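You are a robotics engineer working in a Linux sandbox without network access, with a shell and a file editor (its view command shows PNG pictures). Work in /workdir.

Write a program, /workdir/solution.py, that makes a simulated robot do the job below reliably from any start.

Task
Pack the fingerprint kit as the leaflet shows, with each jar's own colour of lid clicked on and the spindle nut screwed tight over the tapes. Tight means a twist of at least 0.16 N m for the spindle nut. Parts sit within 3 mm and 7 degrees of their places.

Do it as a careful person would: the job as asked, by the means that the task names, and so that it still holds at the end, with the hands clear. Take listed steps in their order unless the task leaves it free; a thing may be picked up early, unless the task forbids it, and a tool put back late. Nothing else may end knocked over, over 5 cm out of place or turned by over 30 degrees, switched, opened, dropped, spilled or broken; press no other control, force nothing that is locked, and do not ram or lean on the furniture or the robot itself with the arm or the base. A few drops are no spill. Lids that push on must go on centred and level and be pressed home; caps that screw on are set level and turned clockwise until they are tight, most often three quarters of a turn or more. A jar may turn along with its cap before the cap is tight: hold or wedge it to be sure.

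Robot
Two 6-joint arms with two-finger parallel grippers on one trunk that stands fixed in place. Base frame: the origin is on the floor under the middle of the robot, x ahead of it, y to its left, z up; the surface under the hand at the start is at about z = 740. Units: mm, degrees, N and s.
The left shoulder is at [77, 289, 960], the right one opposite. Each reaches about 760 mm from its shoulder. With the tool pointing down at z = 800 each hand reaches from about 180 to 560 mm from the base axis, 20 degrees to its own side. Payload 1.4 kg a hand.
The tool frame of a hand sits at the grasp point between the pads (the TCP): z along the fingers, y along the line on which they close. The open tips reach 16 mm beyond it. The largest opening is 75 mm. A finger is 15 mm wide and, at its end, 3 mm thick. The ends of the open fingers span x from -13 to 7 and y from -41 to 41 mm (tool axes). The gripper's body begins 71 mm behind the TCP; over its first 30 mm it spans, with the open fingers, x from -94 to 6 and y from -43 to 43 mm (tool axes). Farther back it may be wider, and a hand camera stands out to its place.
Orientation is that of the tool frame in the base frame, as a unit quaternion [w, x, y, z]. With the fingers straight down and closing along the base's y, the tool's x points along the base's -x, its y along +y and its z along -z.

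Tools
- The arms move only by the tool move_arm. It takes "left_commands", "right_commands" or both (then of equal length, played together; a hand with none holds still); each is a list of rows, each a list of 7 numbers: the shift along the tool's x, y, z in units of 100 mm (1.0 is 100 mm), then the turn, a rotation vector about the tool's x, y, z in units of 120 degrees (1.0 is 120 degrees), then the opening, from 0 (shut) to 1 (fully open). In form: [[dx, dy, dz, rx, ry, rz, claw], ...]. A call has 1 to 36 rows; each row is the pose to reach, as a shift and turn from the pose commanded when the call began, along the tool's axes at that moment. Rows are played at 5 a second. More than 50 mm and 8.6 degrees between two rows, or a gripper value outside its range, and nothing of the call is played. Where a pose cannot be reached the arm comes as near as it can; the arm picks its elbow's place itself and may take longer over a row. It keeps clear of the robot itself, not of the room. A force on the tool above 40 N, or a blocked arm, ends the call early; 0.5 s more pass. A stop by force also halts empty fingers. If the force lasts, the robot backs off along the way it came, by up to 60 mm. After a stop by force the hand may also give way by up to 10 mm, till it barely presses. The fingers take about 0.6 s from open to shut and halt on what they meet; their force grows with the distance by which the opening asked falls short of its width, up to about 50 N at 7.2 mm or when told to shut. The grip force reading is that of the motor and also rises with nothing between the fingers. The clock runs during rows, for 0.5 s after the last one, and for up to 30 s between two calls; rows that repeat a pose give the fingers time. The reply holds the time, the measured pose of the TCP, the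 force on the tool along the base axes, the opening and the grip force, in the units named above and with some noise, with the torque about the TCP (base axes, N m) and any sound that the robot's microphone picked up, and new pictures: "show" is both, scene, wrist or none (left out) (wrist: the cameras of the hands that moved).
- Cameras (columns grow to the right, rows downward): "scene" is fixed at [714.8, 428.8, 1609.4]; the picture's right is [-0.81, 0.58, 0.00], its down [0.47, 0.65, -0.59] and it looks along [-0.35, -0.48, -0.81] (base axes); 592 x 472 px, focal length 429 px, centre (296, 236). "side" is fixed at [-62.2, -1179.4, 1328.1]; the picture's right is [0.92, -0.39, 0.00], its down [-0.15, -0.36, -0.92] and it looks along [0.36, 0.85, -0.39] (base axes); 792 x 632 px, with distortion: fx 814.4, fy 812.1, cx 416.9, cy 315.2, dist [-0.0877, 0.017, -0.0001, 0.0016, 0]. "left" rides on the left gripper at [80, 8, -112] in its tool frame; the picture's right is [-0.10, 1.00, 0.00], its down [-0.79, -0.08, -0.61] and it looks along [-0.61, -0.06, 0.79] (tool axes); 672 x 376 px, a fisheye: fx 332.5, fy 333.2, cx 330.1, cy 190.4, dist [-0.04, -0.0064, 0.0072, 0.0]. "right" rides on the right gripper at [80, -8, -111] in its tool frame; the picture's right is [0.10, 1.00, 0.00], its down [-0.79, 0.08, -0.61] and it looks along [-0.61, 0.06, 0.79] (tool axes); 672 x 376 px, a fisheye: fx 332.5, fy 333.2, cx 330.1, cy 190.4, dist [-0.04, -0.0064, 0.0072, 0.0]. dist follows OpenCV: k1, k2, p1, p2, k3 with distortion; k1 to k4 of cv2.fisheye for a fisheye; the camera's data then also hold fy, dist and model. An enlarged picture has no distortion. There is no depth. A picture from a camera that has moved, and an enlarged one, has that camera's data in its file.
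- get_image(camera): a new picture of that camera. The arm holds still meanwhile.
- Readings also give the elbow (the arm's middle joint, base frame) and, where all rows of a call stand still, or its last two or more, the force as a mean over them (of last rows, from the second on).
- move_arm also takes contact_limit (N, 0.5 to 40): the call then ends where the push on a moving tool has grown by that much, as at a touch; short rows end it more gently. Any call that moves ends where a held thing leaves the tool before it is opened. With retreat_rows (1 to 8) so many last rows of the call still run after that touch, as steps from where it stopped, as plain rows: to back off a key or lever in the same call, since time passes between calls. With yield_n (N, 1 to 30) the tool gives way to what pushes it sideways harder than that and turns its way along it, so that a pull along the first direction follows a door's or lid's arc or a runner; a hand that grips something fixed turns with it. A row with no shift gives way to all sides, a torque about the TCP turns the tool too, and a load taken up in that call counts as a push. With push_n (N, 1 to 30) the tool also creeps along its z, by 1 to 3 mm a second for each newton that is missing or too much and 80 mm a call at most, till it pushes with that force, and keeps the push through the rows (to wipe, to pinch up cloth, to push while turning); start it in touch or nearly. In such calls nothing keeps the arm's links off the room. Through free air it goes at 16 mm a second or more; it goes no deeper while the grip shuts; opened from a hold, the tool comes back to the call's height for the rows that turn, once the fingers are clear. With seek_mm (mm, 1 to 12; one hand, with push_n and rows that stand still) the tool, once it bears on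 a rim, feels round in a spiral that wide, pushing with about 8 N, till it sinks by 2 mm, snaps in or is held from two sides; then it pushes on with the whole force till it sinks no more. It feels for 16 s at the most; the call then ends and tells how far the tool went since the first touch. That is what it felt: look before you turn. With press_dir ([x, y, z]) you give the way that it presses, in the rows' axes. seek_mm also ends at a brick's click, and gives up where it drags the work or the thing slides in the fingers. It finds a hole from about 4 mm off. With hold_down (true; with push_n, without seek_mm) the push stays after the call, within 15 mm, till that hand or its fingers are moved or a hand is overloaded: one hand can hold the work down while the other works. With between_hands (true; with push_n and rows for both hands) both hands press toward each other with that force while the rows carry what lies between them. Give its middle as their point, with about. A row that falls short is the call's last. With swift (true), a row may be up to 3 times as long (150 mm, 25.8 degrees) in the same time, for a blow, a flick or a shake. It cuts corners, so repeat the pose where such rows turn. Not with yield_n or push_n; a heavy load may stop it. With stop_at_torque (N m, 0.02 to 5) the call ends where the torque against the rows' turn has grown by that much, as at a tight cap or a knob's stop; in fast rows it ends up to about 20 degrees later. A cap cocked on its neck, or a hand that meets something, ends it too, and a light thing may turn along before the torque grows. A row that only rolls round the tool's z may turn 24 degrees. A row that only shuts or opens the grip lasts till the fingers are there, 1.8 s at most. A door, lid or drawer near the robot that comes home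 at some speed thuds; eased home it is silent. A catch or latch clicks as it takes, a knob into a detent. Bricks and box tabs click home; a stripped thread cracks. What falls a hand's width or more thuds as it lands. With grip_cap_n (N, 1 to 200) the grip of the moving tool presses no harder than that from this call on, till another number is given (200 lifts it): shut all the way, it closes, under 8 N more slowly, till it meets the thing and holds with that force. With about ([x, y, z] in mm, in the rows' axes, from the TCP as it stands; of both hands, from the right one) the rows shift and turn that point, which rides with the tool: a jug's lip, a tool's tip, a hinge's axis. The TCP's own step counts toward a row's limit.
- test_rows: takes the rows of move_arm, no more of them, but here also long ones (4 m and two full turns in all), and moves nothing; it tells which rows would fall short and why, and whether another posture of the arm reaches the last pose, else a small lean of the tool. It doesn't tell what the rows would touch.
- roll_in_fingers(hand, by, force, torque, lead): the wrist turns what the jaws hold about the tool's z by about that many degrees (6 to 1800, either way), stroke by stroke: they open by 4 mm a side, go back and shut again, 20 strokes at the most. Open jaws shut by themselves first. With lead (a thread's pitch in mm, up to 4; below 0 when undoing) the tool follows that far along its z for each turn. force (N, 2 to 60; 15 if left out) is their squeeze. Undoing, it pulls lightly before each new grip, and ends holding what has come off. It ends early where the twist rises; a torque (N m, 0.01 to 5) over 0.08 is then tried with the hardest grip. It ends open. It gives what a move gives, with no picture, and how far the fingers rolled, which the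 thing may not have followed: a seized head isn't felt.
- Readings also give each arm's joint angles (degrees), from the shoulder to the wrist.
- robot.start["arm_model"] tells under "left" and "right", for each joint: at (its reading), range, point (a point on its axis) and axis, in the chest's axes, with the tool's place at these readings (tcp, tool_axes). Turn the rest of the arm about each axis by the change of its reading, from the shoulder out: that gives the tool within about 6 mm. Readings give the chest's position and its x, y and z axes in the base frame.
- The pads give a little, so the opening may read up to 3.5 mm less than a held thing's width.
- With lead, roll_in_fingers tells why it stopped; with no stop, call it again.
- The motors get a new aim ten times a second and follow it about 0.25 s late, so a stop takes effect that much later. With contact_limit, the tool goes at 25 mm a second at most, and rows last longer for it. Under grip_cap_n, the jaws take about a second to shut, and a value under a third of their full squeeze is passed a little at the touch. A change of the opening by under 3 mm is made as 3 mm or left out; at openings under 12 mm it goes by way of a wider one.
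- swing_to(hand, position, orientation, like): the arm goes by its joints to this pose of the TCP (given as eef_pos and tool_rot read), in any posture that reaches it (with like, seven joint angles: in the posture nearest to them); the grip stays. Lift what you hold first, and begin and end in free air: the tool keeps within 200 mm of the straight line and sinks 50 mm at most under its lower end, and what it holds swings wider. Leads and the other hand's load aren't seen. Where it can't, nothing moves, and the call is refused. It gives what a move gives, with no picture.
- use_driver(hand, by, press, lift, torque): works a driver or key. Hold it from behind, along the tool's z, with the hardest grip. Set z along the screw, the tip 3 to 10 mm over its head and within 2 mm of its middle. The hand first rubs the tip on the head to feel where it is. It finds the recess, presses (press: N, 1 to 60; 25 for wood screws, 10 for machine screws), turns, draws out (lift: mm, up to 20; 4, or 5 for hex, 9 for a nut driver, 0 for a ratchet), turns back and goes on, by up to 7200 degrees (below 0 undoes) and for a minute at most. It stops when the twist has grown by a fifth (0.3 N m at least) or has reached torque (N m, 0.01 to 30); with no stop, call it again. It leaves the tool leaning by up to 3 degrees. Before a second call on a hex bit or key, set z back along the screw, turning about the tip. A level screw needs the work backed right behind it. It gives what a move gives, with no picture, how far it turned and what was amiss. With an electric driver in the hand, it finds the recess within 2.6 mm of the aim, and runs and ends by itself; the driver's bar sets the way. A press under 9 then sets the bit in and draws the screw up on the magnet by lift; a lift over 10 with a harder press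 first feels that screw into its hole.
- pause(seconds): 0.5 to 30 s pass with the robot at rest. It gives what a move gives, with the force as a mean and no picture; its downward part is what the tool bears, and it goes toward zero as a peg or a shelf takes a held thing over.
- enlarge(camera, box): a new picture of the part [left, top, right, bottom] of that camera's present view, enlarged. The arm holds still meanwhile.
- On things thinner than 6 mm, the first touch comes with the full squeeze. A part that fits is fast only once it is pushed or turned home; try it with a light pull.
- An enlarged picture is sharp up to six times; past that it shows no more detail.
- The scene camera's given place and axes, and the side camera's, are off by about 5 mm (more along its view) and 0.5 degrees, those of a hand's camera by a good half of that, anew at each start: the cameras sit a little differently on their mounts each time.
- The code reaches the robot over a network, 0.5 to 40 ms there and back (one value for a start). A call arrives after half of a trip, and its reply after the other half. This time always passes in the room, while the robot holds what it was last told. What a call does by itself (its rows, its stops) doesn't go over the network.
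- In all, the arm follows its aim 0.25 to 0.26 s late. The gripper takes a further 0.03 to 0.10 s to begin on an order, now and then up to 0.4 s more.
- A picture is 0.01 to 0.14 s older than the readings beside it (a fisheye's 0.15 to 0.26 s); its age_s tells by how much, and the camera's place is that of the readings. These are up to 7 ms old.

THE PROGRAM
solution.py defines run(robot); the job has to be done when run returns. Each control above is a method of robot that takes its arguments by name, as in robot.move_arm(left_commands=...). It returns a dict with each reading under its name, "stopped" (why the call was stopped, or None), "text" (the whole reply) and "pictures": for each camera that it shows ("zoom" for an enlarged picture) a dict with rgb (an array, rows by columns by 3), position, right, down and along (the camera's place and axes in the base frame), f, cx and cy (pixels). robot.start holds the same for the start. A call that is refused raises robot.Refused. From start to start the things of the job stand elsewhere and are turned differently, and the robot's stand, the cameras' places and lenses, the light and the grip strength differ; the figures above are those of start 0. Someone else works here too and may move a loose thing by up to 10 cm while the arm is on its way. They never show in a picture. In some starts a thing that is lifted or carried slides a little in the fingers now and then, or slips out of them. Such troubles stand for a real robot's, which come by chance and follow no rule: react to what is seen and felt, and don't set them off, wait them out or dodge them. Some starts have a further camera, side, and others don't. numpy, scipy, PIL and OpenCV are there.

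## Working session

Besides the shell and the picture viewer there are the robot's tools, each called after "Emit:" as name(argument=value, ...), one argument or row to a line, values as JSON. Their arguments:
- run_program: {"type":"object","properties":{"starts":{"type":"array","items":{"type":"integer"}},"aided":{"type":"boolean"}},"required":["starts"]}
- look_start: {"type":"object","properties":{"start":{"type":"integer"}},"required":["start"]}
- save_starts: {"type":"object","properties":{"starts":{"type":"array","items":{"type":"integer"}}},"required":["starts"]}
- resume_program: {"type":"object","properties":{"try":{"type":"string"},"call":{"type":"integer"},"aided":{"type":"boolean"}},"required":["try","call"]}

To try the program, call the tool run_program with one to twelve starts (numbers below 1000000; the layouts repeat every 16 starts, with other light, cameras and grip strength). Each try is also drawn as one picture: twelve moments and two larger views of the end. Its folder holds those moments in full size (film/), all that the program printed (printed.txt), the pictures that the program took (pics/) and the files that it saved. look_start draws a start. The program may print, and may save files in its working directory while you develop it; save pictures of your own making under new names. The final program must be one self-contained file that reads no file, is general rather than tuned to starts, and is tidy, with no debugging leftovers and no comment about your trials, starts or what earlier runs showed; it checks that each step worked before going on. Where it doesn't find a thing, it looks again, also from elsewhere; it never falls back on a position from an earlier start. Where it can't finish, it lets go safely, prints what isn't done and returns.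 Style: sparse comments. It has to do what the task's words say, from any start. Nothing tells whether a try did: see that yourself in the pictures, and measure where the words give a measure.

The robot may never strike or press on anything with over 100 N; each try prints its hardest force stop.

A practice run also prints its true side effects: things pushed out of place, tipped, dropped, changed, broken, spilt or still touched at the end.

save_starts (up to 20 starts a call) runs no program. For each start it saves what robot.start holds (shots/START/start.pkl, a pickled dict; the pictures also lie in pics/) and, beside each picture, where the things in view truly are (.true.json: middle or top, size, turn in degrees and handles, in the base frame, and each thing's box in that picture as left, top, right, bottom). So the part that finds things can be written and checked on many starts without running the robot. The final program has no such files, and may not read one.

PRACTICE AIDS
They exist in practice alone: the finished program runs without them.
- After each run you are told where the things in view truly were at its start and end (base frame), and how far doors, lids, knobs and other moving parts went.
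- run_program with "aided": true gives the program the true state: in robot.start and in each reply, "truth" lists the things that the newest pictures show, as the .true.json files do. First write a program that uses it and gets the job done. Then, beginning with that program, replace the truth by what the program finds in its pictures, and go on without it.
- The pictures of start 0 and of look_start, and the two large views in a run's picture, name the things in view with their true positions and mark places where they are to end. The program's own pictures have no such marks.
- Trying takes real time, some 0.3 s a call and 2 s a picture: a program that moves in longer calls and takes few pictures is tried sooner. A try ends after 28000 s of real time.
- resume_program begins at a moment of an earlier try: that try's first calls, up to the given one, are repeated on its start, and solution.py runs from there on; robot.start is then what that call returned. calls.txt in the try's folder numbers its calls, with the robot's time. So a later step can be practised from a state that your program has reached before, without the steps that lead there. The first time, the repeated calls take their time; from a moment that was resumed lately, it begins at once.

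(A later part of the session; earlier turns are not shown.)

```bash
cd /workdir && cat src/a_geom.py src/b_shapes.py
```

```text
"""Packs the fingerprint kit. Units are mm, degrees, N and s; poses are 4x4 matrices."""
from collections import namedtuple
from contextlib import suppress

import cv2
import numpy as np
from numpy.linalg import norm
from scipy.optimize import linear_sum_assignment
from scipy.spatial.transform import Rotation

TABLE, DECK = 740.0, 774.0
SIDES = {'left': 1, 'right': -1}
X, Y, Z = np.eye(3)


class Failure(Exception):
    pass
import time, pickle, os  #DBG
np.set_printoptions(suppress=True, precision=2, linewidth=220)  #DBG
def log(*a):  #DBG
    with open('log.txt', 'a') as f: print(*['%.2f' % v if isinstance(v, (float, np.floating)) else v for v in a], file=f)  #DBG


# ---------------------------------------------------------------- geometry

def unit(v):
    return v / np.maximum(norm(v, axis=-1, keepdims=True), 1e-9)


def rotation(vector):
    v = np.radians(vector)
    angle = norm(v, axis=-1)[..., None, None]
    k = np.cross(np.eye(3), v[..., None, :])
    return np.eye(3) + np.sinc(angle / np.pi) * k + 0.5 * np.sinc(angle / (2 * np.pi)) ** 2 * (k @ k)


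def pose(position=(0, 0, 0), turn=np.eye(3)):
    position = np.asarray(position, float)
    T = np.zeros(np.broadcast_shapes(position.shape[:-1], turn.shape[:-2]) + (4, 4))
    T[..., :3, :3], T[..., :3, 3], T[..., 3, 3] = turn, position, 1
    return T


def spin(axis, angle):
    return pose(turn=rotation(np.multiply.outer(angle, axis)))


def inverse(T):
    back = np.swapaxes(T[..., :3, :3], -1, -2)
    return pose(-(back @ T[..., :3, 3:])[..., 0], back)


def from_twist(d):
    return pose(d[..., :3], rotation(d[..., 3:]))


def to_twist(T):
    turn = Rotation.from_matrix(T[..., :3, :3].reshape(-1, 3, 3)).as_rotvec(degrees=True)
    return np.concatenate([T[..., :3, 3], turn.reshape(T.shape[:-2] + (3,))], -1)


def apply(T, points):
    return points @ np.swapaxes(T[..., :3, :3], -1, -2) + T[..., None, :3, 3]


def moved(T, spheres):
    points = apply(T, spheres[:, :3])
    return np.concatenate([points, np.broadcast_to(spheres[:, 3:], points.shape[:-1] + (1,))], -1)


def locus(T, point):
    return T[:3, :3] @ point + T[:3, 3]


def raised(T, height):
    return pose(np.multiply.outer(height, Z)) @ T


def yaw_of(T):
    return np.degrees(np.arctan2(T[..., 1, 0], T[..., 0, 0]))


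def lean_of(T):
    return np.degrees(np.arccos(np.clip(T[..., 2, 2], -1, 1)))


def wrap(angle, period=360):
    return (angle + period / 2) % period - period / 2


def circle(count):
    angle = (np.arange(count) + 0.5) * 2 * np.pi / count
    return np.stack([np.cos(angle), np.sin(angle), 0 * angle], -1)


def between(a, b, count):
    return np.add(a, np.multiply.outer((np.arange(count) + 0.5) / count, np.subtract(b, a)))


def easing(count):
    pace = np.cumsum(np.minimum(1, 0.4 * np.minimum(np.arange(count) + 1, count - np.arange(count))))
    return pace / pace[-1]


def grid(*axes):
    return np.stack(np.meshgrid(*axes, indexing='ij'), -1).reshape(-1, len(axes)).astype(float)


# ---------------------------------------------------------------- kinematics

DOWN = pose(turn=np.diag([-1.0, 1.0, -1.0]))
JOINT_POINTS = np.array([(0, 0, 0), (20, 0, 0), (20, 0, 264), (265, 0, 324), (265, 0, 250), (265, 0, 250)], float)
JOINT_ZERO = np.array([0, 0, 90, 90, 90, 0], float)
JOINT_LOW = np.array([-110, -60, 17, -87, 15, -117], float)
JOINT_HIGH = np.array([110, 110, 165, 87, 165, 117], float)


def tool_pose(position, heading, pitch):
    """Fingers down, leaning towards the heading by the pitch, and closing along a level line."""
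    return pose(position) @ spin(Z, heading) @ spin(-Y, pitch) @ DOWN


def shoulder(side):
    return np.array([60.0, 300.0 * side, 960.0])


def joint_axes(side):
    return np.array([-side * Z, Y, Y, Y, side * X, side * Z])


def links(side, q):
    """The frames of the six links, each at its joint, and that of the tool."""
    turns = rotation((q - JOINT_ZERO)[..., None] * joint_axes(side))
    frames, T = [], pose(shoulder(side))
    for i, offset in enumerate(np.diff(JOINT_POINTS, axis=0, prepend=0)):
        T = T @ pose(offset, turns[..., i, :, :])
        frames.append(T)
    return frames + [T @ pose([-44, 0, -166.3]) @ DOWN]


def forward(side, q):
    return links(side, q)[-1]


def jacobian(side, q):
    """Columns: the tool's shift and turn, in base axes, for one radian of each joint."""
    *frames, tool = links(side, q)
    axes = np.array([T[:3, :3] @ axis for T, axis in zip(frames, joint_axes(side))])
    return np.vstack([np.cross(axes, tool[:3, 3] - np.array(frames)[:, :3, 3]).T, axes.T])


def backward(side, T):
    """Joint angles for tool poses; NaN where the arm is too short."""
    wrist = T[..., :3, 3] - 166.3 * T[..., :3, 2] - 44 * T[..., :3, 0] - shoulder(side)
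    swing = np.arctan2(wrist[..., 1], wrist[..., 0])
    R = spin(-Z, np.degrees(swing)) @ T @ DOWN
    tip = np.arctan2(R[..., 0, 2], R[..., 2, 2])
    out = np.hypot(wrist[..., 0], wrist[..., 1]) - 20 + 74 * np.sin(tip)
    up = wrist[..., 2] + 74 * np.cos(tip)
    upper, lower = 264, np.hypot(245, 60)
    cosine = (out ** 2 + up ** 2 - upper ** 2 - lower ** 2) / (2 * upper * lower)
    bend = np.arccos(np.where(abs(cosine) <= 1, cosine, np.nan))
    q2 = np.arctan2(out, up) - np.arctan2(lower * np.sin(bend), upper + lower * np.cos(bend))
    q3 = bend + np.arctan2(60, 245)
    q5 = np.pi / 2 - side * np.arcsin(np.clip(R[..., 1, 2], -1, 1))
    q6 = side * np.arctan2(R[..., 1, 0], R[..., 1, 1])
    return np.degrees(np.stack([-side * swing, q2, q3, tip - q2 - q3 + np.pi, q5, q6], -1))


def slack(q):
    """Degrees to the nearest joint limit; negative where the pose is out of reach."""
    return np.nan_to_num(np.minimum(q - JOINT_LOW, JOINT_HIGH - q).min(-1), nan=-99)


# ---------------------------------------------------------------- pictures

class Picture:
    def __init__(self, data):
        self.rgb = data['rgb']
        self.size = np.array(self.rgb.shape[1::-1])
        u, _, vt = np.linalg.svd(np.array([data['right'], data['down'], data['along']], float).T)
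        self.nominal = pose(data['position'], u @ vt)
        self.focal = np.array([data['f'], data.get('fy', data['f'])], float)
        self.centre = np.array([data['cx'], data['cy']]) - 0.5
        self.fisheye = data.get('model') == 'fisheye'
        self.dist = np.resize(np.r_[data.get('dist', []), np.zeros(5)], 5)
        self.linear = cv2.GaussianBlur((self.rgb.astype(np.float32) / 100) ** 1.8, (0, 0), 0.7)

    def project(self, points):
        xy, depth, k = points[..., :2], points[..., 2:], self.dist
        if self.fisheye:
            angle = np.arctan2(norm(xy, axis=-1, keepdims=True), depth)
            m = unit(xy) * angle * np.polyval([k[3], k[2], k[1], k[0], 1], angle ** 2)
        else:
            m = np.clip(xy / np.maximum(depth, 1e-3), -3, 3)
            r2 = np.minimum((m ** 2).sum(-1, keepdims=True), 1.5)
            skew = 2 * m * (m @ k[[3, 2]])[..., None] + r2 * k[[3, 2]]
            m = m * np.polyval([k[4], k[1], k[0], 1], r2) + skew
        return m * self.focal + self.centre

    def holds(self, pixels, margin=3):
        return ((pixels > margin) & (pixels < self.size - 1 - margin)).all(-1)


def sample(image, pixels):
    flat = pixels.reshape(-1, 2).astype(np.float32)
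    rows = np.resize(flat, (len(flat) // 1024 + 1, 1024, 2))
    values = cv2.remap(image, rows, None, cv2.INTER_LINEAR, borderMode=cv2.BORDER_REPLICATE)
    return values.reshape((-1,) + image.shape[2:])[:len(flat)].reshape(pixels.shape[:-1] + image.shape[2:])
from a_geom import *
#MAIN


# ---------------------------------------------------------------- shapes

class Shape:
    """Edges for fitting to pictures, and upright boxes and cylinders for occlusion and collision."""

    def __init__(self):
        self.edges = np.zeros((0, 3, 3))  # point, tangent, direction towards the darker side (or zero)
        self.rods = np.zeros((0, 11))     # point on the axis, axis, free side (or zero), radius, taper
        self.solids = np.zeros((0, 7))    # centre, half sizes, round or not
        self.cores = np.zeros((0, 7))

    def line(self, a, b, spacing=4, dark=(0, 0, 0)):
        points = between(a, b, int(norm(np.subtract(b, a)) / spacing) + 1)
        rows = np.stack(np.broadcast_arrays(points, unit(np.subtract(b, a, dtype=float)), dark), 1)
        self.edges = np.vstack([self.edges, rows])
        return self

    def ring(self, radius, z, at=(0, 0), dark=False):
        out = circle(int(12 + 1.4 * radius))
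        rows = np.stack([radius * out + [*at, z], np.cross(Z, out), -out * dark], 1)
        self.edges = np.vstack([self.edges, rows])
        return self

    def rod(self, a, b, r0, r1, free=(0, 0, 0), count=0):
        length = norm(np.subtract(b, a))
        ends = [[*end, *np.subtract(b, a) / length, *free, radius, (r1 - r0) / length] for end, radius in ((a, r0), (b, r1))]
        self.rods = np.vstack([self.rods, between(*ends, count or int(length / 3) + 1)])
        return self

    def rim(self, radius, z, bevel):
        out = circle(int(12 + 1.4 * radius))
        rows = np.c_[(radius - bevel) * out + (z - bevel) * Z, np.cross(Z, out), unit(out + Z), 0 * out[:, :2] + [bevel, 0]]
        self.rods = np.vstack([self.rods, rows])
        return self

    def solid(self, centre, half, is_round=False, core=None):
        self.solids = np.vstack([self.solids, [*centre, *half, is_round]])
        if core is not None:
            self.cores = np.vstack([self.cores, [*centre, *np.subtract(core, 0.3), is_round]])
        return self

    def lathe(self, profile, rings, at=(0, 0)):
        for (r0, z0), (r1, z1) in zip(profile, profile[1:]):
            if z1 - z0 > 3:
                self.rod((*at, z0), (*at, z1), r0, r1)
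            if z1 > z0:
                wide, slim, half = max(r0, r1), min(r0, r1), (z1 - z0) / 2
                self.solid((*at, z0 + half), (wide, wide, half), True, (slim, slim, half + 0.25))
        for radius, z in rings:
            self.ring(radius, z, at)
        return self

    def box(self, low, high, bevel=0.0, spacing=4):
        low, high = np.add(low, bevel), np.subtract(high, bevel)
        corners = grid(*zip(low, high))
        for i, j in grid(range(8), range(8)).astype(int):
            if i < j and (corners[i] != corners[j]).sum() == 1:
                step = 2 * unit(corners[j] - corners[i])
                if bevel:
                    free = unit(np.sign((corners[i] + corners[j] - low - high).round(3)))
                    self.rod(corners[i] + step / 2, corners[j] - step / 2, bevel, bevel, free, 20)
                else:
                    self.line(corners[i] + step, corners[j] - step, spacing)
        half = (high - low) / 2
        return self.solid(low + half, half + bevel, core=half + 0.7 * bevel)

    @property
    def spheres(self):
        return np.vstack([np.pad(self.edges[::3, 0], ((0, 0), (0, 1))), self.rods[::3, [0, 1, 2, 9]]])

    def outline(self, eye):
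        centre, axis, free, radius, taper = np.hsplit(self.rods, [3, 6, 9, 10])
        along = ((eye - centre) * axis).sum(1, keepdims=True)
        across = eye - centre - along * axis
        cosine = (radius + taper * along) / np.maximum(norm(across, axis=1, keepdims=True), 1e-6)
        rows, ridge = [self.edges], (free[:, 2] > 0) & (radius[:, 0] < 1.5) & ((across * free)[:, :2].sum(1) > 0)
        for sign in (1, -1):
            out = cosine * unit(across) + sign * np.sqrt(np.maximum(1 - cosine ** 2, 0)) * np.cross(axis, unit(across))
            exists = (abs(cosine[:, 0]) < 1) & (((out - 0.7 * free) * free).sum(1) >= 0)
            rows.append(np.stack([centre + radius * out, axis + taper * out, 0 * out], 1)[exists])
            ridge &= ~exists
        rows = np.vstack(rows + [np.stack([centre + radius * Z, axis, 0 * free], 1)[ridge]])
        return rows[~Solids([(pose(), self.cores)]).hide(eye, rows[:, 0])]


class Solids:
    def __init__(self, groups):
        groups = [(T, rows) for T, rows in groups if len(rows)]
        self.frames = np.vstack([np.zeros((0, 4, 4))] + [T @ pose(rows[:, :3]) for T, rows in groups])
        rows = np.vstack([np.zeros((0, 7))] + [rows for _, rows in groups])
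        self.half, self.is_round = rows[:, 3:6], rows[:, 6] > 0

    def hide(self, eye, points, margin=0.0):
        """Which points lie behind or inside a solid."""
        frames = inverse(self.frames)
        start = apply(frames, np.atleast_2d(eye))
        way = apply(frames, points) - start + 1e-9
        half = (self.half + [margin, margin, 0])[:, None]
        t0, t1 = (-half - start) / way, (half - start) / way
        near, far = np.minimum(t0, t1).max(-1), np.maximum(t0, t1).min(-1)
        a, b = (way[..., :2] ** 2).sum(-1), (way * start)[..., :2].sum(-1)
        root = np.sqrt(np.maximum(b * b - a * ((start[..., :2] ** 2).sum(-1) - half[..., 0] ** 2), 0))
        near = np.where(self.is_round[:, None], np.maximum(near, (-b - root) / a), near)
        far = np.where(self.is_round[:, None], np.minimum(far, (-b + root) / a), far)
        return ((near < far) & (near < 1) & (far > 0)).any(0)

    def distance(self, points, limit=60.0):
        flat = points.reshape(-1, 3)
        best = np.full(len(flat), float(limit))
        for T, half, is_round in zip(self.frames, self.half, self.is_round):
            near = np.flatnonzero((abs(flat - T[:3, 3]) < abs(T[:3, :3]) @ half + limit).all(1))
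            local = abs((flat[near] - T[:3, 3]) @ T[:3, :3])
            if is_round:
                local[:, 0], local[:, 1] = np.hypot(local[:, 0], local[:, 1]), -1e3
            gap = local - half
            best[near] = np.minimum(best[near], norm(np.maximum(gap, 0), axis=1) + np.minimum(gap.max(1), 0))
        return best.reshape(points.shape[:-1])


def caddy_shape():
    shape = Shape().box((-170, -80, TABLE - DECK), (170, 80, 0), spacing=7)
    shape.edges = shape.edges[shape.edges[:, 0, 2] > TABLE - DECK + 1]
    for x, radius in ((-140, 6.75), (-98, 6.75), (-56, 6.75), (-5, 12.75), (53, 19.75)):
        shape.ring(radius, 0, (x, 42), dark=True)
    shape.ring(27, 0, (-125, -40), dark=True).ring(27, 0, (-60, -40)).ring(27, 0, (5, -40))
    shape.ring(22.8, 0, (-60, -40), dark=True)
    for x, sign in grid((66, 104, 142), (1, -1)):
        shape.line((x + sign * 8.75, -67, 0), (x + sign * 8.75, -13, 0), dark=-sign * X)
        shape.line((x - 7, sign * 28.75 - 40, 0), (x + 7, sign * 28.75 - 40, 0), dark=-sign * Y)
    return shape.lathe([(12, 0), (12, 47), (9, 50), (3, 50), (3, 61.3), (2.3, 62)], [(12, 47), (9, 50), (2.3, 62)], (125, 40))


def finger_shape(opening):
    outer = [(6.5, 2.5, 13.3), (6.9, 3.6, 5.9), (6.7, 5.2, -3.2), (7.1, 6.8, -13), (7.7, 8.9, -19.5), (7.8, 12.5, -28.4),
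             (8.2, 19.7, -46.4)]
    inner = [(-1.8, 0, 15.8), (-4.7, -0.2, 14.8), (-12.3, -0.2, 7), (-17.7, -0.1, 0.9), (-27, 0.4, -9.6), (-41.3, 1.4, -25.7)]
    slices = [(-8, 3, 11, 16), (-15, 4, 4, 11), (-24, 5.5, -6, 4), (-37, 9, -20, -6), (-55, 16, -38, -20), (-94, 23, -71, -38)]
    shape = Shape().solid((-42, 0, -86), (52, 45, 15))
    for sign in (1, -1):
        for line in (outer, inner) if opening > 30 else (outer,):
            points = np.add(line, opening / 2 * Y) * [1, sign, 1]
                shape.line(a, b, 2.5)
        for back, thick, low, high in slices:
            centre = ((back + 7.5) / 2, sign * (opening + thick) / 2, (low + high) / 2)
            shape.solid(centre, ((7.5 - back) / 2, thick / 2, (high - low) / 2))
    return shape


CADDY = caddy_shape()
JAR = Shape().lathe([(21, 0), (21, 36), (18, 36), (18, 45), (17, 46)], [(21, 1.5), (21, 23), (21, 35.7), (18, 45), (15.9, 46)])
LID = Shape().lathe([(22.4, 0), (22.4, 13), (21, 15)], [(22.4, 0)]).rim(21.9, 15, 1)
CARD = Shape().box((-8, -28, 0), (8, 28, 66), bevel=2.2)
INK = Shape().box((-8, -27.6, 0), (8, 27.6, 66), bevel=2.2)
TAPE = Shape().lathe([(27, 0), (27, 24)], [(27, 0), (27, 24), (14.7, 24), (12.9, 24)])
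NUT = Shape().lathe([(18, 0), (18, 16), (16, 18)], [(18, 0)]).rim(17.2, 18, 1.2)
TORCH = Shape().lathe([(11.9, 0), (11.9, 62), (14.4, 68), (14.4, 86)], [(11.9, 1), (14.4, 86), (12, 86)])
LOUPE = Shape().lathe([(19, 0), (19, 26), (16, 29), (16, 44)], [(19, 1.4), (19, 26), (16, 44), (12.9, 44)])
BRUSH = Shape().lathe([(6, 0), (6, 82), (6.5, 82), (6.5, 98), (7, 98), (9.5, 113), (12, 128), (12, 128.2), (8, 134)],
                      [(6, 1), (6.5, 82), (7, 98), (12, 128), (8, 134)])
WAND = Shape().lathe([(6, 0), (6, 82), (7.9, 82), (7.9, 101), (7, 102)], [(6, 1), (7.9, 82), (7, 102)])
BRUSH_RACK = Shape().box((-80, -25, 0), (80, 25, 26))
CARD_RACK = Shape().box((-75, -40, 0), (75, 40, 20))
LEAFLET = Shape().box((0, -109, 0), (2, 311, 300), spacing=12).box((-0.2, -73, 11), (0, 73, 80), spacing=7)
LEAFLET.solid((60, 101, 150), (58, 200, 150))
FURNITURE = Shape().solid((500, 0, TABLE - 50), (600, 1500, 50)).solid((40, 0, 830), (120, 430, 30))
FURNITURE.solid((0, 0, 1200), (45, 45, 400), True).solid((60, 300, 920), (50, 50, 70), True).solid((60, -300, 920), (50, 50, 70), True)
```

```bash
cd /workdir && cat src/c1_track.py src/c2_detect.py; cat mk.sh pt.sh offl.py t47.py t51.py st.py
```

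```text
from b_shapes import *
#MAIN


# ---------------------------------------------------------------- fitting shapes to pictures

STEP = 1e-3
NUDGES = from_twist(np.vstack([np.zeros(6), STEP * np.eye(6)]))


def image_edges(picture, T, rows):
    """Pixels of the edge points and their normals, which point to the darker side where that is known."""
    points = rows[:, 0]
    pixels, ahead, aside = picture.project(apply(T, np.stack([points, points + 0.1 * rows[:, 1], points + 0.1 * rows[:, 2]])))
    normals = unit(ahead - pixels)[:, ::-1] * [-1, 1]
    return pixels, np.where(((aside - pixels) * normals).sum(1, keepdims=True) < 0, -normals, normals)


def pixel_rates(picture, T, points):
    pixels = picture.project(apply(T @ NUDGES, points))
    return np.moveaxis(pixels[1:] - pixels[0], 0, -1) / STEP


def contrast(before, after, darkens):
    step = before - after
    size = np.where(darkens, np.maximum(step.mean(-1), 0), norm(step, axis=-1) / 1.7)
    return size, ((before + after).mean(-1) / 2 + 0.03) ** -0.6


def find_edges(picture, pixels, normals, darkens, reach):
    """Offsets along the normals to the likeliest edges, and how strong those are."""
    offsets = np.arange(-np.ceil(reach) - 1.5, np.ceil(reach) + 1.6, 0.5)
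    line = pixels[:, None] + normals[:, None] * offsets[:, None]
    aside = 1.5 * (normals[:, None, ::-1] * [-1, 1])
    values = sample(picture.linear, np.stack([line - aside, line, line + aside])).mean(0)
    size, gain = contrast(values[:, :-4], values[:, 4:], darkens[:, None])
    offsets = offsets[3:-3]
    peak = (size[:, 1:-1] >= size[:, 2:]) & (size[:, 1:-1] > size[:, :-2])
    strength = np.where(peak, (size * gain)[:, 1:-1], 0)
    j = (np.sqrt(strength) * np.exp(-(offsets / reach) ** 2)).argmax(1)
    i = np.arange(len(j))
    a, b, c = size[i, j], size[i, j + 1], size[i, j + 2]
    return offsets[j] + np.clip(0.25 * (a - c) / np.minimum(a - 2 * b + c, -1e-9), -0.5, 0.5), strength[i, j]


def best_shift(picture, pixels, normals, darkens, spread):
    """The shift in the picture, within the given covariance, that lays most edge points on edges."""
    reach = np.minimum(3.5 * np.sqrt(np.diag(spread)), 200) + 1
    step = max(1.0, np.sqrt(reach.prod()) / 14)
    shift, score = np.zeros(2), 0
    image = picture.linear if step < 2.5 else cv2.GaussianBlur(picture.linear, (0, 0), step / 2.5)
    for step, reach, image in ((step, reach, image), (max(1.0, step / 3), np.full(2, step), picture.linear)):
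        shifts = shift + grid(*[step * np.arange(-n, n + 1) for n in (reach / step).astype(int)])
        spots = pixels + shifts[:, None]
        size, gain = contrast(*sample(image, np.stack([spots - step * normals, spots + step * normals])), darkens)
        scores = (np.minimum(size * gain, 0.35) / 0.35 * picture.holds(spots)).mean(1)
        scores -= 0.006 * (shifts @ np.linalg.inv(spread + np.eye(2)) * shifts).sum(1)
        shift, score = shifts[scores.argmax()], scores.max()
    return shift, score


class Fit:
    """The pose of a shape in a picture, starting from a guess with a known covariance in the shape's frame."""

    FAINT, SWELL = 0.05, 0.2

    def __init__(self, picture, shape, guess, spread, others):
        self.picture, self.shape, self.guess, self.others = picture, shape, guess, others
        self.spread = spread + 1e-8 * np.eye(6)
        self.pose, self.count, self.share, self.surprise, self.length, self.score = guess, 0, 0.0, 0.0, 0.0, 0.0
        rows = self.visible(guess)
        self.size = len(rows)
        if len(rows) >= 12:
            self.refine(self.search(rows[::len(rows) // 120 + 1]))

    def visible(self, T):
        rows = self.shape.outline(inverse(T)[:3, 3])
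        points = apply(T, rows[:, 0])
        keep = self.picture.holds(self.picture.project(points)) & (points[:, 2] > 20)
        return rows[keep][~self.others.hide(np.zeros(3), points[keep], 1.5)]

    def search(self, rows):
        rates = pixel_rates(self.picture, self.guess, rows[:, 0])
        mean_rate = rates.mean(0)
        shift_spread = mean_rate @ self.spread @ mean_rate.T
        gain = self.spread @ mean_rate.T @ np.linalg.inv(shift_spread + 0.01 * np.eye(2))
        rest = self.spread - gain @ mean_rate @ self.spread
        warp = np.sqrt(np.einsum('nai,ij,naj', rates, rest, rates) / len(rows))
        draws = np.random.default_rng(0).multivariate_normal(np.zeros(6), rest, int(min(40, warp ** 2 / 2)) + 1, check_valid='ignore')
        draws[0] = 0
        found = []
        for draw in draws:
            edges = image_edges(self.picture, self.guess @ from_twist(draw), rows)
            shift, score = best_shift(self.picture, *edges, rows[:, 2].any(1), shift_spread)
            found.append((score, draw, edges[0] + shift))
        _, state, target = max(found, key=lambda item: item[0])
        for _ in range(2):
            state = state + gain @ (target - image_edges(self.picture, self.guess @ from_twist(state), rows)[0]).mean(0)
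        self.reach = np.clip(2 + 1.5 * warp, 3, 12)
        return state

    def refine(self, state):
        """Besides the pose, it allows for an outline that looks a little too wide or too slim all round."""
        prior = np.linalg.inv(np.pad(self.spread, (0, 1)) + np.diag([0] * 6 + [self.SWELL ** 2]))
        for reach in np.geomspace(self.reach, 2, 3 + int(self.reach / 3)):
            T = self.guess @ from_twist(state)
            rows = self.visible(T)
            if len(rows) < 12:
                return
            pixels, normals = image_edges(self.picture, T, rows)
            offsets, strength = find_edges(self.picture, pixels, normals, rows[:, 2].any(1), reach)
            rates = np.einsum('na,nai->ni', normals, pixel_rates(self.picture, T, rows[:, 0]))
            noise = np.hypot(0.25, 0.1 * norm(rates[:, :3], axis=1))
            trust = np.clip(strength / self.FAINT - 0.7, 0, 1) * min(1, 40 / len(rows)) / noise ** 2
            rates = np.c_[rates, np.sign(((pixels - pixels.mean(0)) * normals).sum(1))]
            step = np.zeros(7)
            for scale in (reach / 2, reach / 3, reach / 4, reach / 4):
                weights = trust / (1 + ((offsets - rates @ step) / np.maximum(scale, 1.3 * noise)) ** 2) ** 1.5
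                normal = rates.T @ (weights[:, None] * rates)
                step = np.linalg.solve(normal + prior, rates.T @ (weights * offsets) - prior[:, :6] @ state)
            state = to_twist(from_twist(state) @ from_twist(step[:6]))
        misses = offsets - rates @ step
        self.information = (normal - np.outer(normal[6], normal[6]) / (normal + prior)[6, 6])[:6, :6]
        self.pose, self.pull = self.guess @ from_twist(state), rates.T[:6] @ (weights * misses)
        hits, gaps = (abs(misses) < 2.5 * noise) & (strength > self.FAINT), pixels[:, None] - pixels
        self.rows, self.hits = rows, hits  #DBG
        lengths = 1 / np.exp(-(gaps ** 2).sum(-1) / 144 - (gaps * normals).sum(-1) ** 2 / 2.25).sum(1)  # each line counts once
        self.count, self.share, self.length, self.score = hits.sum(), hits.mean(), lengths.sum(), lengths @ (hits - 0.4)
        self.surprise = np.sqrt(state @ prior[:6, :6] @ state)

    def merit(self, rival):
        return min(rival.size, 30) / 0.6 * self.score / max(self.length, rival.length, 1e-6) - self.surprise ** 2 / 2


class Belief:
    """One Gaussian over the errors of the arms and cameras and the poses of all things."""

    def __init__(self):
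        self.mean, self.cov = np.zeros(0), np.zeros((0, 0))

    def add(self, sigma):
        block = slice(len(self.mean), len(self.mean) + len(sigma))
        self.mean, self.cov = np.pad(self.mean, (0, len(sigma))), np.pad(self.cov, (0, len(sigma)))
        self.fade(block, 0, sigma)
        return block

    def fade(self, block, keep, sigma):
        keep = np.broadcast_to(keep, len(sigma))
        self.mean[block] *= keep
        self.cov[block] *= keep[:, None]
        self.cov[:, block] *= keep
        self.cov[block, block] += np.diag((1 - keep ** 2) * np.square(sigma))

    def loosen(self, block, sigma):
        self.cov[block, block] += np.diag(np.square(sigma))

    def linearise(self, function, origin=None):
        poses = function(self.mean + np.vstack([0 * self.mean, STEP * np.eye(len(self.mean))]))
        twists = to_twist(inverse(poses[0] if origin is None else origin) @ poses)
        return poses[0], twists[0], (twists[1:] - twists[0]).T / STEP

    def predict(self, function):
        T, _, rates = self.linearise(function)
        return T, rates @ self.cov @ rates.T

    def update(self, function, seen, information, pull=np.zeros(6)):
        start = self.mean
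        for _ in range(5):
            _, miss, rates = self.linearise(function, seen)
            gain = self.cov @ rates.T @ np.linalg.inv(np.eye(6) + information @ rates @ self.cov @ rates.T)
            before, self.mean = self.mean, start + gain @ (pull - information @ (miss + rates @ (start - self.mean)))
            if abs(rates @ (self.mean - before)).max() < 0.5:
                break
        self.cov = self.cov - gain @ information @ rates @ self.cov
        self.cov = (self.cov + self.cov.T) / 2
from c1_track import *
#MAIN


# ---------------------------------------------------------------- finding things by colour

WOOD, GLARE, GREEN, BLACK, WHITE, RED, ORANGE, BLUE, PURPLE, YELLOW, BRASS, HIDDEN = range(12)
COLOURS = np.array([  # warmth, magenta and brightness against the table's, then their spreads
    (0.02, -0.02, -0.05, 0.11, 0.05, 0.45), (-0.16, 0.01, 0.45, 0.07, 0.04, 0.3), (-0.35, -0.115, 0.3, 0.08, 0.035, 0.35),
    (-0.36, 0.02, -0.7, 0.1, 0.06, 0.5), (-0.34, -0.01, 0.7, 0.08, 0.035, 0.35), (0.5, 0.7, -0.4, 0.25, 0.2, 0.55),
    (0.56, 0.08, -0.45, 0.17, 0.09, 0.45), (-0.85, 0.04, -0.15, 0.15, 0.07, 0.4), (-0.4, 0.8, -0.9, 0.2, 0.28, 0.4),
    (0.04, -0.22, 0.6, 0.09, 0.05, 0.22), (0.35, -0.33, -0.15, 0.25, 0.1, 0.5)], np.float32)
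OPPONENTS = np.array([(0.707, 0, -0.707), (0.707, -1.414, 0.707), (0.333, 0.333, 0.333)], np.float32).T
WORK_LOW, WORK_HIGH = np.array([178, -620]), np.array([800, 600])


class View:
    """A picture taken from a known place, as a map of colour names."""

    def __init__(self, picture, place, robot_solids):
        self.picture, self.eye, self.to_camera = picture, place[:3, 3], inverse(place)
        shades = np.log(cv2.GaussianBlur(picture.rgb.astype(np.float32), (0, 0), 0.8) + 6) @ OPPONENTS
        shades -= self.table_shade(shades)
        cost = [(((shades - mean) / spread) ** 2).sum(-1) + 2 * np.log(spread.prod()) for mean, spread in COLOURS.reshape(-1, 2, 3)]
        self.names = np.pad(np.argmin(cost, 0).astype(np.uint8)[1:-1, 1:-1], 1, constant_values=HIDDEN)
        self.cover(robot_solids)

    def cover(self, solids):
        for T, half in zip(solids.frames, solids.half):
            cuts = np.linspace(-1, 1, int(half[1] / 50) + 2)
            for span in zip(cuts, cuts[1:]):
                corners = apply(self.to_camera @ T, grid((-1, 0, 1), span, (-1, 0, 1)) * (half + 4))
                if corners[:, 2].max() > 20:
                    hull = cv2.convexHull(self.picture.project(corners[corners[:, 2] > 0]).round().astype(np.int32))
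                    cv2.fillConvexPoly(self.names, hull, HIDDEN)

    def table_shade(self, shades):
        pixels = self.picture.project(apply(self.to_camera, grid(range(200, 800, 6), range(-500, 550, 6), [TABLE])))
        found = sample(shades, np.vstack([pixels[self.picture.holds(pixels)], self.picture.centre]))
        shade = np.array([0.4, -0.02, 0])
        for _ in range(4):
            weights = np.exp(-(((found - shade)[:, :2] / [0.1, 0.06]) ** 2).sum(1)) + 1e-9
            shade = weights @ found / weights.sum()
        return shade.astype(np.float32)

    def colours(self, points):
        local = apply(self.to_camera, points)
        u, v = np.moveaxis(np.clip(self.picture.project(local).round(), 0, self.picture.size - 1).astype(int), -1, 0)
        names = np.where(local[..., 2] > 20, self.names[v, u], HIDDEN)
        return names, (names != HIDDEN) * np.minimum(1, self.picture.focal[0] / norm(local, axis=-1)) ** 2


class Patch:
    """The part of a thing that has one colour, as an upright box or cylinder."""

    def __init__(self, colour, half, bottom, top, is_round=True):
        self.colour, self.centre, self.half = colour, (bottom + top) / 2 * Z, np.array([*half, (top - bottom) / 2])
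        self.body = Solids([(pose(), Shape().solid(self.centre, self.half, is_round).solids)])
        self.step = np.clip(np.median(self.half) / 3, 4, 16)
        lattice = np.outer(np.arange(100), 1.22074 ** -np.arange(1, 4)) % 1
        self.points = self.centre + (2 * lattice - 1) * (self.half + 2.5 * self.step)

    def match(self, views, poses):
        """How much more of the patch's outline has its colour than of what lies around it."""
        points, sums = apply(poses, self.points), np.zeros((2, 2, len(poses)))
        for view in views:
            names, weights = view.colours(points)
            if weights.any():
                eyes = np.repeat(apply(inverse(poses), view.eye[None]), len(self.points), 1)
                inside = self.body.hide(eyes.reshape(-1, 3), (3 * self.points - 2 * eyes).reshape(-1, 3)).reshape(names.shape)
                weights = weights * np.array([inside, ~inside])
                sums += [(weights * (names == self.colour)).sum(-1), weights.sum(-1)]
        return sums[0, 0] / (sums[1, 0] + 6) - (sums[0, 1] + 6) / (sums[1, 1] + 12)

    def spots(self, views, height, low, high, taken):
        xs, ys = np.arange(low[0], high[0], self.step), np.arange(low[1], high[1], self.step)
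        spots, total, weight = grid(xs, ys, [height]), 0, 0.1
        for names, weights in (view.colours(spots) for view in views):
            total, weight = total + weights * (names == self.colour), weight + weights
        share = (total / weight).reshape(len(xs), len(ys))
        peaks = cv2.blur(share, (3, 3)) - cv2.blur(share, (int(4 * self.half.max() / self.step) | 1,) * 2)
        order = np.argsort(-np.where(taken.distance(spots, 5) > 3, peaks.ravel(), -1))
        return spots[order[:250]]

    def search(self, views, rest, yaws, low, high, taken):
        """The likeliest poses, each the resting pose turned and shifted on the level, with their scores."""
        centre = apply(rest, self.centre[None])[0]
        spots = self.spots(views, centre[2], low, high, taken)[::1 + len(yaws) // 4]
        place = lambda rows: pose(rows[:, :3]) @ spin(Z, rows[:, 3]) @ pose(-centre) @ rest
        rows = np.array([(*spot, yaw) for spot in spots for yaw in yaws])
        scores, found = self.match(views, place(rows)), []
        while len(rows) and len(found) < 4:
            best = rows[scores.argmax()]
            apart = norm(rows[:, :2] - best[:2], axis=1) > 6 * self.step
            rows, scores = rows[apart], scores[apart]
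            moves = grid(*[(-self.step, 0, self.step)] * 2, [0], (-6, 0, 6) if len(yaws) > 1 else [0])
            for scale in (1, 1, 0.5, 0.25):
                near = self.match(views, place(best + scale * moves))
                best = best + scale * moves[near.argmax()]
            found.append((near.max() * (best[0] > WORK_LOW[0]), place(best[None])[0]))
        return sorted(found, key=lambda item: -item[0])
#!/bin/bash
# mk.sh [-f] files... : concatenates into solution.py; -f strips the #DBG lines
python3 - "$@" <<'P'
import sys
files=sys.argv[1:];final=files[0]=='-f';out=''
for f in files[final:]:
    s=open(f).read()
    if '#MAIN\n' in s: s=s.split('#MAIN\n',1)[1]
    out+=s
if final: out=''.join(l for l in out.splitlines(True) if '#DBG' not in l)
compile(out,'solution.py','exec')
open('solution.py','w').write(out)
P
#!/bin/bash
# pt.sh run_start 'part' [-v] : the log of one part
f=runs/$1/log.txt
if [ "$3" = -v ]; then
awk -v p="===== $2" -v n="$2" 'index($0,"=====")==1{on=index($0,p)==1} on && (substr($0,1,6)!="      " || index($0,n) || index($0," caddy "))' $f | grep -v "REPLY {.truth\|joints allow\|REPLY {.stops so\|^direct" | cut -c1-140
else awk -v p="===== $2" 'index($0,"=====")==1{on=index($0,p)==1} on' $f | grep -v "REPLY {.truth\|joints allow\|^      \|REPLY {'stops so\|^direct\|^   shot\|^found\|travel" | cut -c1-150; fi
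import sys; sys.path.insert(0,'/workdir/src')
from h_job import *
import a_geom, e_world, d_arm, f_survey, g_plan, h_job, json, glob
from PIL import Image
def plog(*a): print(*['%.2f' % v if isinstance(v, (float, np.floating)) else v for v in a])
def verbose(on=True):
    for m in (a_geom, e_world, d_arm, f_survey, g_plan, h_job): m.log = plog if on else (lambda *a: 0)
class R:
    class Refused(Exception): pass
    def __init__(s, n): s.start = pickle.load(open(f'/workdir/shots/{n}/start.pkl', 'rb'))
def load_pic(f):
    d = json.load(open(f[:-4] + '.json')); d['rgb'] = np.array(Image.open(f).convert('RGB')); return Picture(d)
def pics(run): return sorted(glob.glob(f'/workdir/runs/{run}/pics/*.png'))
def world(run, dump, cls=None):
    r = R(0); side = any('side' in f for f in pics(run))
    if not side: r.start['pictures'].pop('side')
    w = (cls or Packer)(r); w.args = w.restore(f'/workdir/runs/{run}/{dump}')
    World.save = lambda s, source, picture: cv2.imwrite('/workdir/v/o.png', picture.drawn) if hasattr(picture, 'drawn') else 0
    verbose(); return w
from offl import *
w=world('050_start149','d076.pkl');os.chdir('/tmp')
part=w.parts['red lid'];plan=w.plan(part);arm=plan.arm
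class Stop(Exception): pass
def follow(*legs,**k):
    global Q;Q=np.vstack(legs);raise Stop
arm.follow=follow;arm.sync=lambda:0
try: w.travel(arm,raised(part.pose@plan.grasp,hover_height(part,plan.grip)),57)
except Stop: pass
b=w.parts['inner brush'];S=Solids([(b.pose,b.shape.solids)]);sp=hand_spheres(1,57);print(b.pose[:3,3],len(sp))
P=list(arm.locate(w.belief.mean,Q))+[raised(part.pose@plan.grasp,h) for h in(20,10,0)]
for T in P:
    al=np.vstack([moved(T,sp),limb_spheres(1,backward(1,T))]);g=S.distance(al[:,:3],200)-al[:,3];i=g.argmin()
    if g[i]<60: print(T[:3,3],'gap %.1f'%g[i],i-len(sp),al[i],'tool',apply(inverse(T),al[i:i+1,:3]))
from offl import *
for d in ('d218','d246','d274','d305'):
    w=world('052_start166',d+'.pkl');a=w.arms[1]
    T=forward(a.side,a.q);S=moved(T,hand_spheres(a.side,90));g=np.array([Solids([(pose(),FURNITURE.solids[i:i+1])]).distance(S[:,:3],200)-S[:,3] for i in range(1,5)])
    print(d,'q',a.q,'read',T[:3,3],'true',a.pose[:3,3],'head',heading_of(T).round(),'lean',lean_of(T@DOWN).round(),'leeway',a.leeway(a.q).round(1),'w',a.width)
    for i in range(4):
        j=g[i].argmin();print('    solid',i,g[i,j].round(1),'sphere',hand_spheres(a.side,90)[j],S[j,:3])
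import sys,re,glob
# st.py run : one line per part and start
for d in sorted(glob.glob('runs/%s_start*'%sys.argv[1]),key=lambda s:int(s.split('start')[1])):
    if len(sys.argv)>2 and d.split('start')[1] not in sys.argv[2:]: continue
    print('##',d[5:]);cur=None;out=[]
    for l in open(d+'/log.txt'):
        if l.startswith('====='):
            cur=[' '.join(l.split()[1:-1])];out.append(cur)
        elif cur is None: continue
        elif l.startswith('plan'):
            m=re.search(r'([\d.]+) (left|right) Grip\(width=([\d.]+).*pitch (-?\d+)',l);cur.append('%s%s/%.0f%s%s'%(m[2][0].upper(),m[4],float(m[1]),'e' if m[3]=='56' else '','' if 'site None' in l else '>'))
        elif l.startswith('  RIM'): cur.append('RIM')
        elif 'NOT SEEN' in l: cur.append('ns')
        elif 'since the first touch' in l: cur.append('seek')
        elif l.startswith('FAILURE'): cur.append('F(%s)'%l.split(cur[0])[-1].strip()[:24])
        elif l.startswith('strokes'): cur.append('strokes '+' '.join(l.split()[i] for i in (2,4,-1)))
        elif 'snap' in l and 'REPLY' in l: cur.append('snap')
        elif 'REPLY' in l and 'stopped' not in l and 'heard' not in l: pass
        elif 'REPLY' in l: cur.append('<%s>'%re.sub(r'stopped in row \d+ \(\w+ hand\): ','',l.split("': '")[1])[:26] if "': '" in l else '<?>')
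    for c in out:
        r=[]
        for x in c[1:]:
            if r and r[-1][0]==x: r[-1][1]+=1
            else: r.append([x,1])
        s=' '.join(x+('*%d'%n if n>1 else '') for x,n in r)
        if len(r)>1+('lid' in c[0]) or '-a' in sys.argv: print('  ',c[0]+':',s[:330])
```

```bash
cd /workdir && python3 t51.py; ./pt.sh 052_start166 'upper tape' | head -120
```

```text
d218 q [ -6.05  10.43 131.08  65.81  93.39  -5.58] read [ 176.19 -326.51  872.3 ] true [ 181.18 -319.92  879.3 ] head 0.0 lean 28.0 leeway -0.6 w 67.0
    solid 0 3.4 sphere [ 5.  46.5 14.5  1.5] [ 164.68 -280.19  861.39]
    solid 1 170.0 sphere [ -44.    0. -100.   30.] [ 261.38 -325.3   940.68]
    solid 2 170.0 sphere [ -44.    0. -100.   30.] [ 261.38 -325.3   940.68]
    solid 3 38.0 sphere [  86.08   -2.5  -107.3     9.  ] [ 149.39 -328.19 1007.24]
d246 q [ -6.1   11.4  131.34  64.77  93.4   -5.39] read [ 176.51 -326.5   867.71] true [ 181.59 -320.1   874.77] head 0.0 lean 28.0 leeway -0.4 w 67.2
    solid 0 3.6 sphere [ 5.  46.5 14.5  1.5] [ 165.14 -280.15  856.78]
    solid 1 170.0 sphere [ -44.    0. -100.   30.] [ 261.94 -325.52  935.8 ]
    solid 2 170.0 sphere [ -44.    0. -100.   30.] [ 261.94 -325.52  935.8 ]
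    solid 3 37.2 sphere [  86.08   -2.5  -107.3     9.  ] [ 150.17 -327.91 1002.74]
d274 q [ -6.03  10.19 131.09  66.3   93.43  -5.42] read [ 174.8  -326.29  874.  ] true [ 179.92 -319.91  881.12] head 0.0 lean 28.0 leeway -1.0 w 67.0
    solid 0 3.0 sphere [ 5.  46.5 14.5  1.5] [ 163.33 -279.95  863.08]
    solid 1 170.0 sphere [ -44.    0. -100.   30.] [ 260.33 -325.14  941.97]
    solid 2 170.0 sphere [ -44.    0. -100.   30.] [ 260.33 -325.14  941.97]
    solid 3 37.9 sphere [  86.08   -2.5  -107.3     9.  ] [ 148.64 -327.73 1009.06]
d305 q [ -6.15  -7.45 117.59  84.24  93.41  -5.72] read [ 192.19 -328.58  972.39] true [ 195.36 -322.    975.95] head 0.0 lean 15.0 leeway 2.8 w 53.2
    solid 0 99.4 sphere [ 5.  46.5 14.5  1.5] [ 183.49 -282.56  958.12]
    solid 1 170.0 sphere [ -44.    0. -100.   30.] [ 260.04 -325.51 1057.96]
    solid 2 170.0 sphere [ -44.    0. -100.   30.] [ 260.04 -325.51 1057.96]
    solid 3 73.2 sphere [ 5.  46.5 14.5  1.5] [ 183.49 -282.56  958.12]
===== upper tape 85.57
plan upper tape 22.27 right Grip(width=54, tips=5, heading=None) pitch -30.00 heading 12.00 site None q [ 15.43  37.35 128.83  40.49  88.71   2.19]
  colour -0.12 share [0.08, 0.07] [111, 54]
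FAILURE upper tape it is not where it was seen 
gone ['upper tape']
FAILURE upper tape it is not to be seen 
gone ['upper tape']
FAILURE upper tape it is not to be seen 
gone ['upper tape']
FAILURE upper tape no grip reaches it 
gone []
plan upper tape 34.49 right Grip(width=54, tips=5, heading=None) pitch -30.00 heading 0.00 site None q [ -6.09  34.2  136.77  35.91  93.93  -5.97]
    REPLY {} ["right hand out of reach, approached as far as the arm can: row 16 (row 16: the arm would meet the robot's body; short by 19.0 mm and 0.
FAILURE upper tape the arm was stopped on its way 
gone []
plan upper tape 41.16 right Grip(width=54, tips=5, heading=None) pitch -30.00 heading 0.00 site None q [ -6.1   34.21 136.76  35.92  93.92  -5.97]
    REPLY {} ["right hand out of reach, approached as far as the arm can: row 16 (row 16: the arm would meet the robot's body; short by 13.0 mm and 0.
FAILURE upper tape the arm was stopped on its way 
    SYNC REFUSED
gone []
plan upper tape 48.70 right Grip(width=54, tips=5, heading=None) pitch -30.00 heading 0.00 site None q [ -6.09  34.22 136.77  35.89  93.93  -5.97]
    REPLY {} ["right hand out of reach, approached as far as the arm can: row 15 (row 15: the arm would meet the robot's body; short by 4.0 mm and 0.0
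FAILURE upper tape the arm was stopped on its way 
gone []
plan upper tape 54.39 right Grip(width=54, tips=5, heading=None) pitch -30.00 heading 0.00 site None q [ -6.08  34.2  136.75  35.92  93.97  -5.95]
    lower [-0.68  0.65  1.15] dq [-0.77  4.33  0.68 -5.31  0.    0.  ] err [ 0.05 -0.09  0.18 -0.52  0.01  0.12]
    lower [-1.22  1.01  1.08] dq [ 0.43  6.66  0.29 -7.39  0.    0.  ] err [-0.2  -0.01  0.01 -0.42 -0.01 -0.04]
    lower [-0.67  0.56  1.22] dq [ 0.36  1.65  0.21 -2.26  0.    0.  ] err [ 0.13  0.17 -0.02 -0.35  0.03 -0.07]
  off [ 1.16  0.49 -0.72 -0.4   0.16  0.48]
  gripped 53.20
  in hand [ 1.56  0.15 -0.77 -0.01 -0.27  0.46] 53.20
  bring 1 2.58 -37.85 [10.67 60.06 62.4  75.18 68.06 43.62]
FAILURE upper tape the way there is blocked 
    REPLY {} ["right hand out of reach, approached as far as the arm can: row 3 (row 3: the arm would meet the robot's body; short by 5.0 mm and 0.0 d
  bring 1 2.66 88.15 [ 38.98  59.2   63.62  74.32 112.71 -45.97]
    REPLY {} ["right hand out of reach, approached as far as the arm can: row 5 (row 5: the arm would meet the robot's body; short by 18.0 mm and 3.0 
FAILURE upper tape the arm was stopped on its way 
  bring 1 3.56 -0.46 [ -6.71  34.16 136.88  36.12  93.9   -5.8 ]
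FAILURE upper tape the way there is blocked 
FAILURE upper tape its place is out of reach 
FAILURE upper tape its place is out of reach 
  bring 1 10.54 6.00 [ -2.73  34.01 137.24  35.51  95.21  -8.29]
FAILURE upper tape the way there is blocked 
===== upper tape 250.54
```

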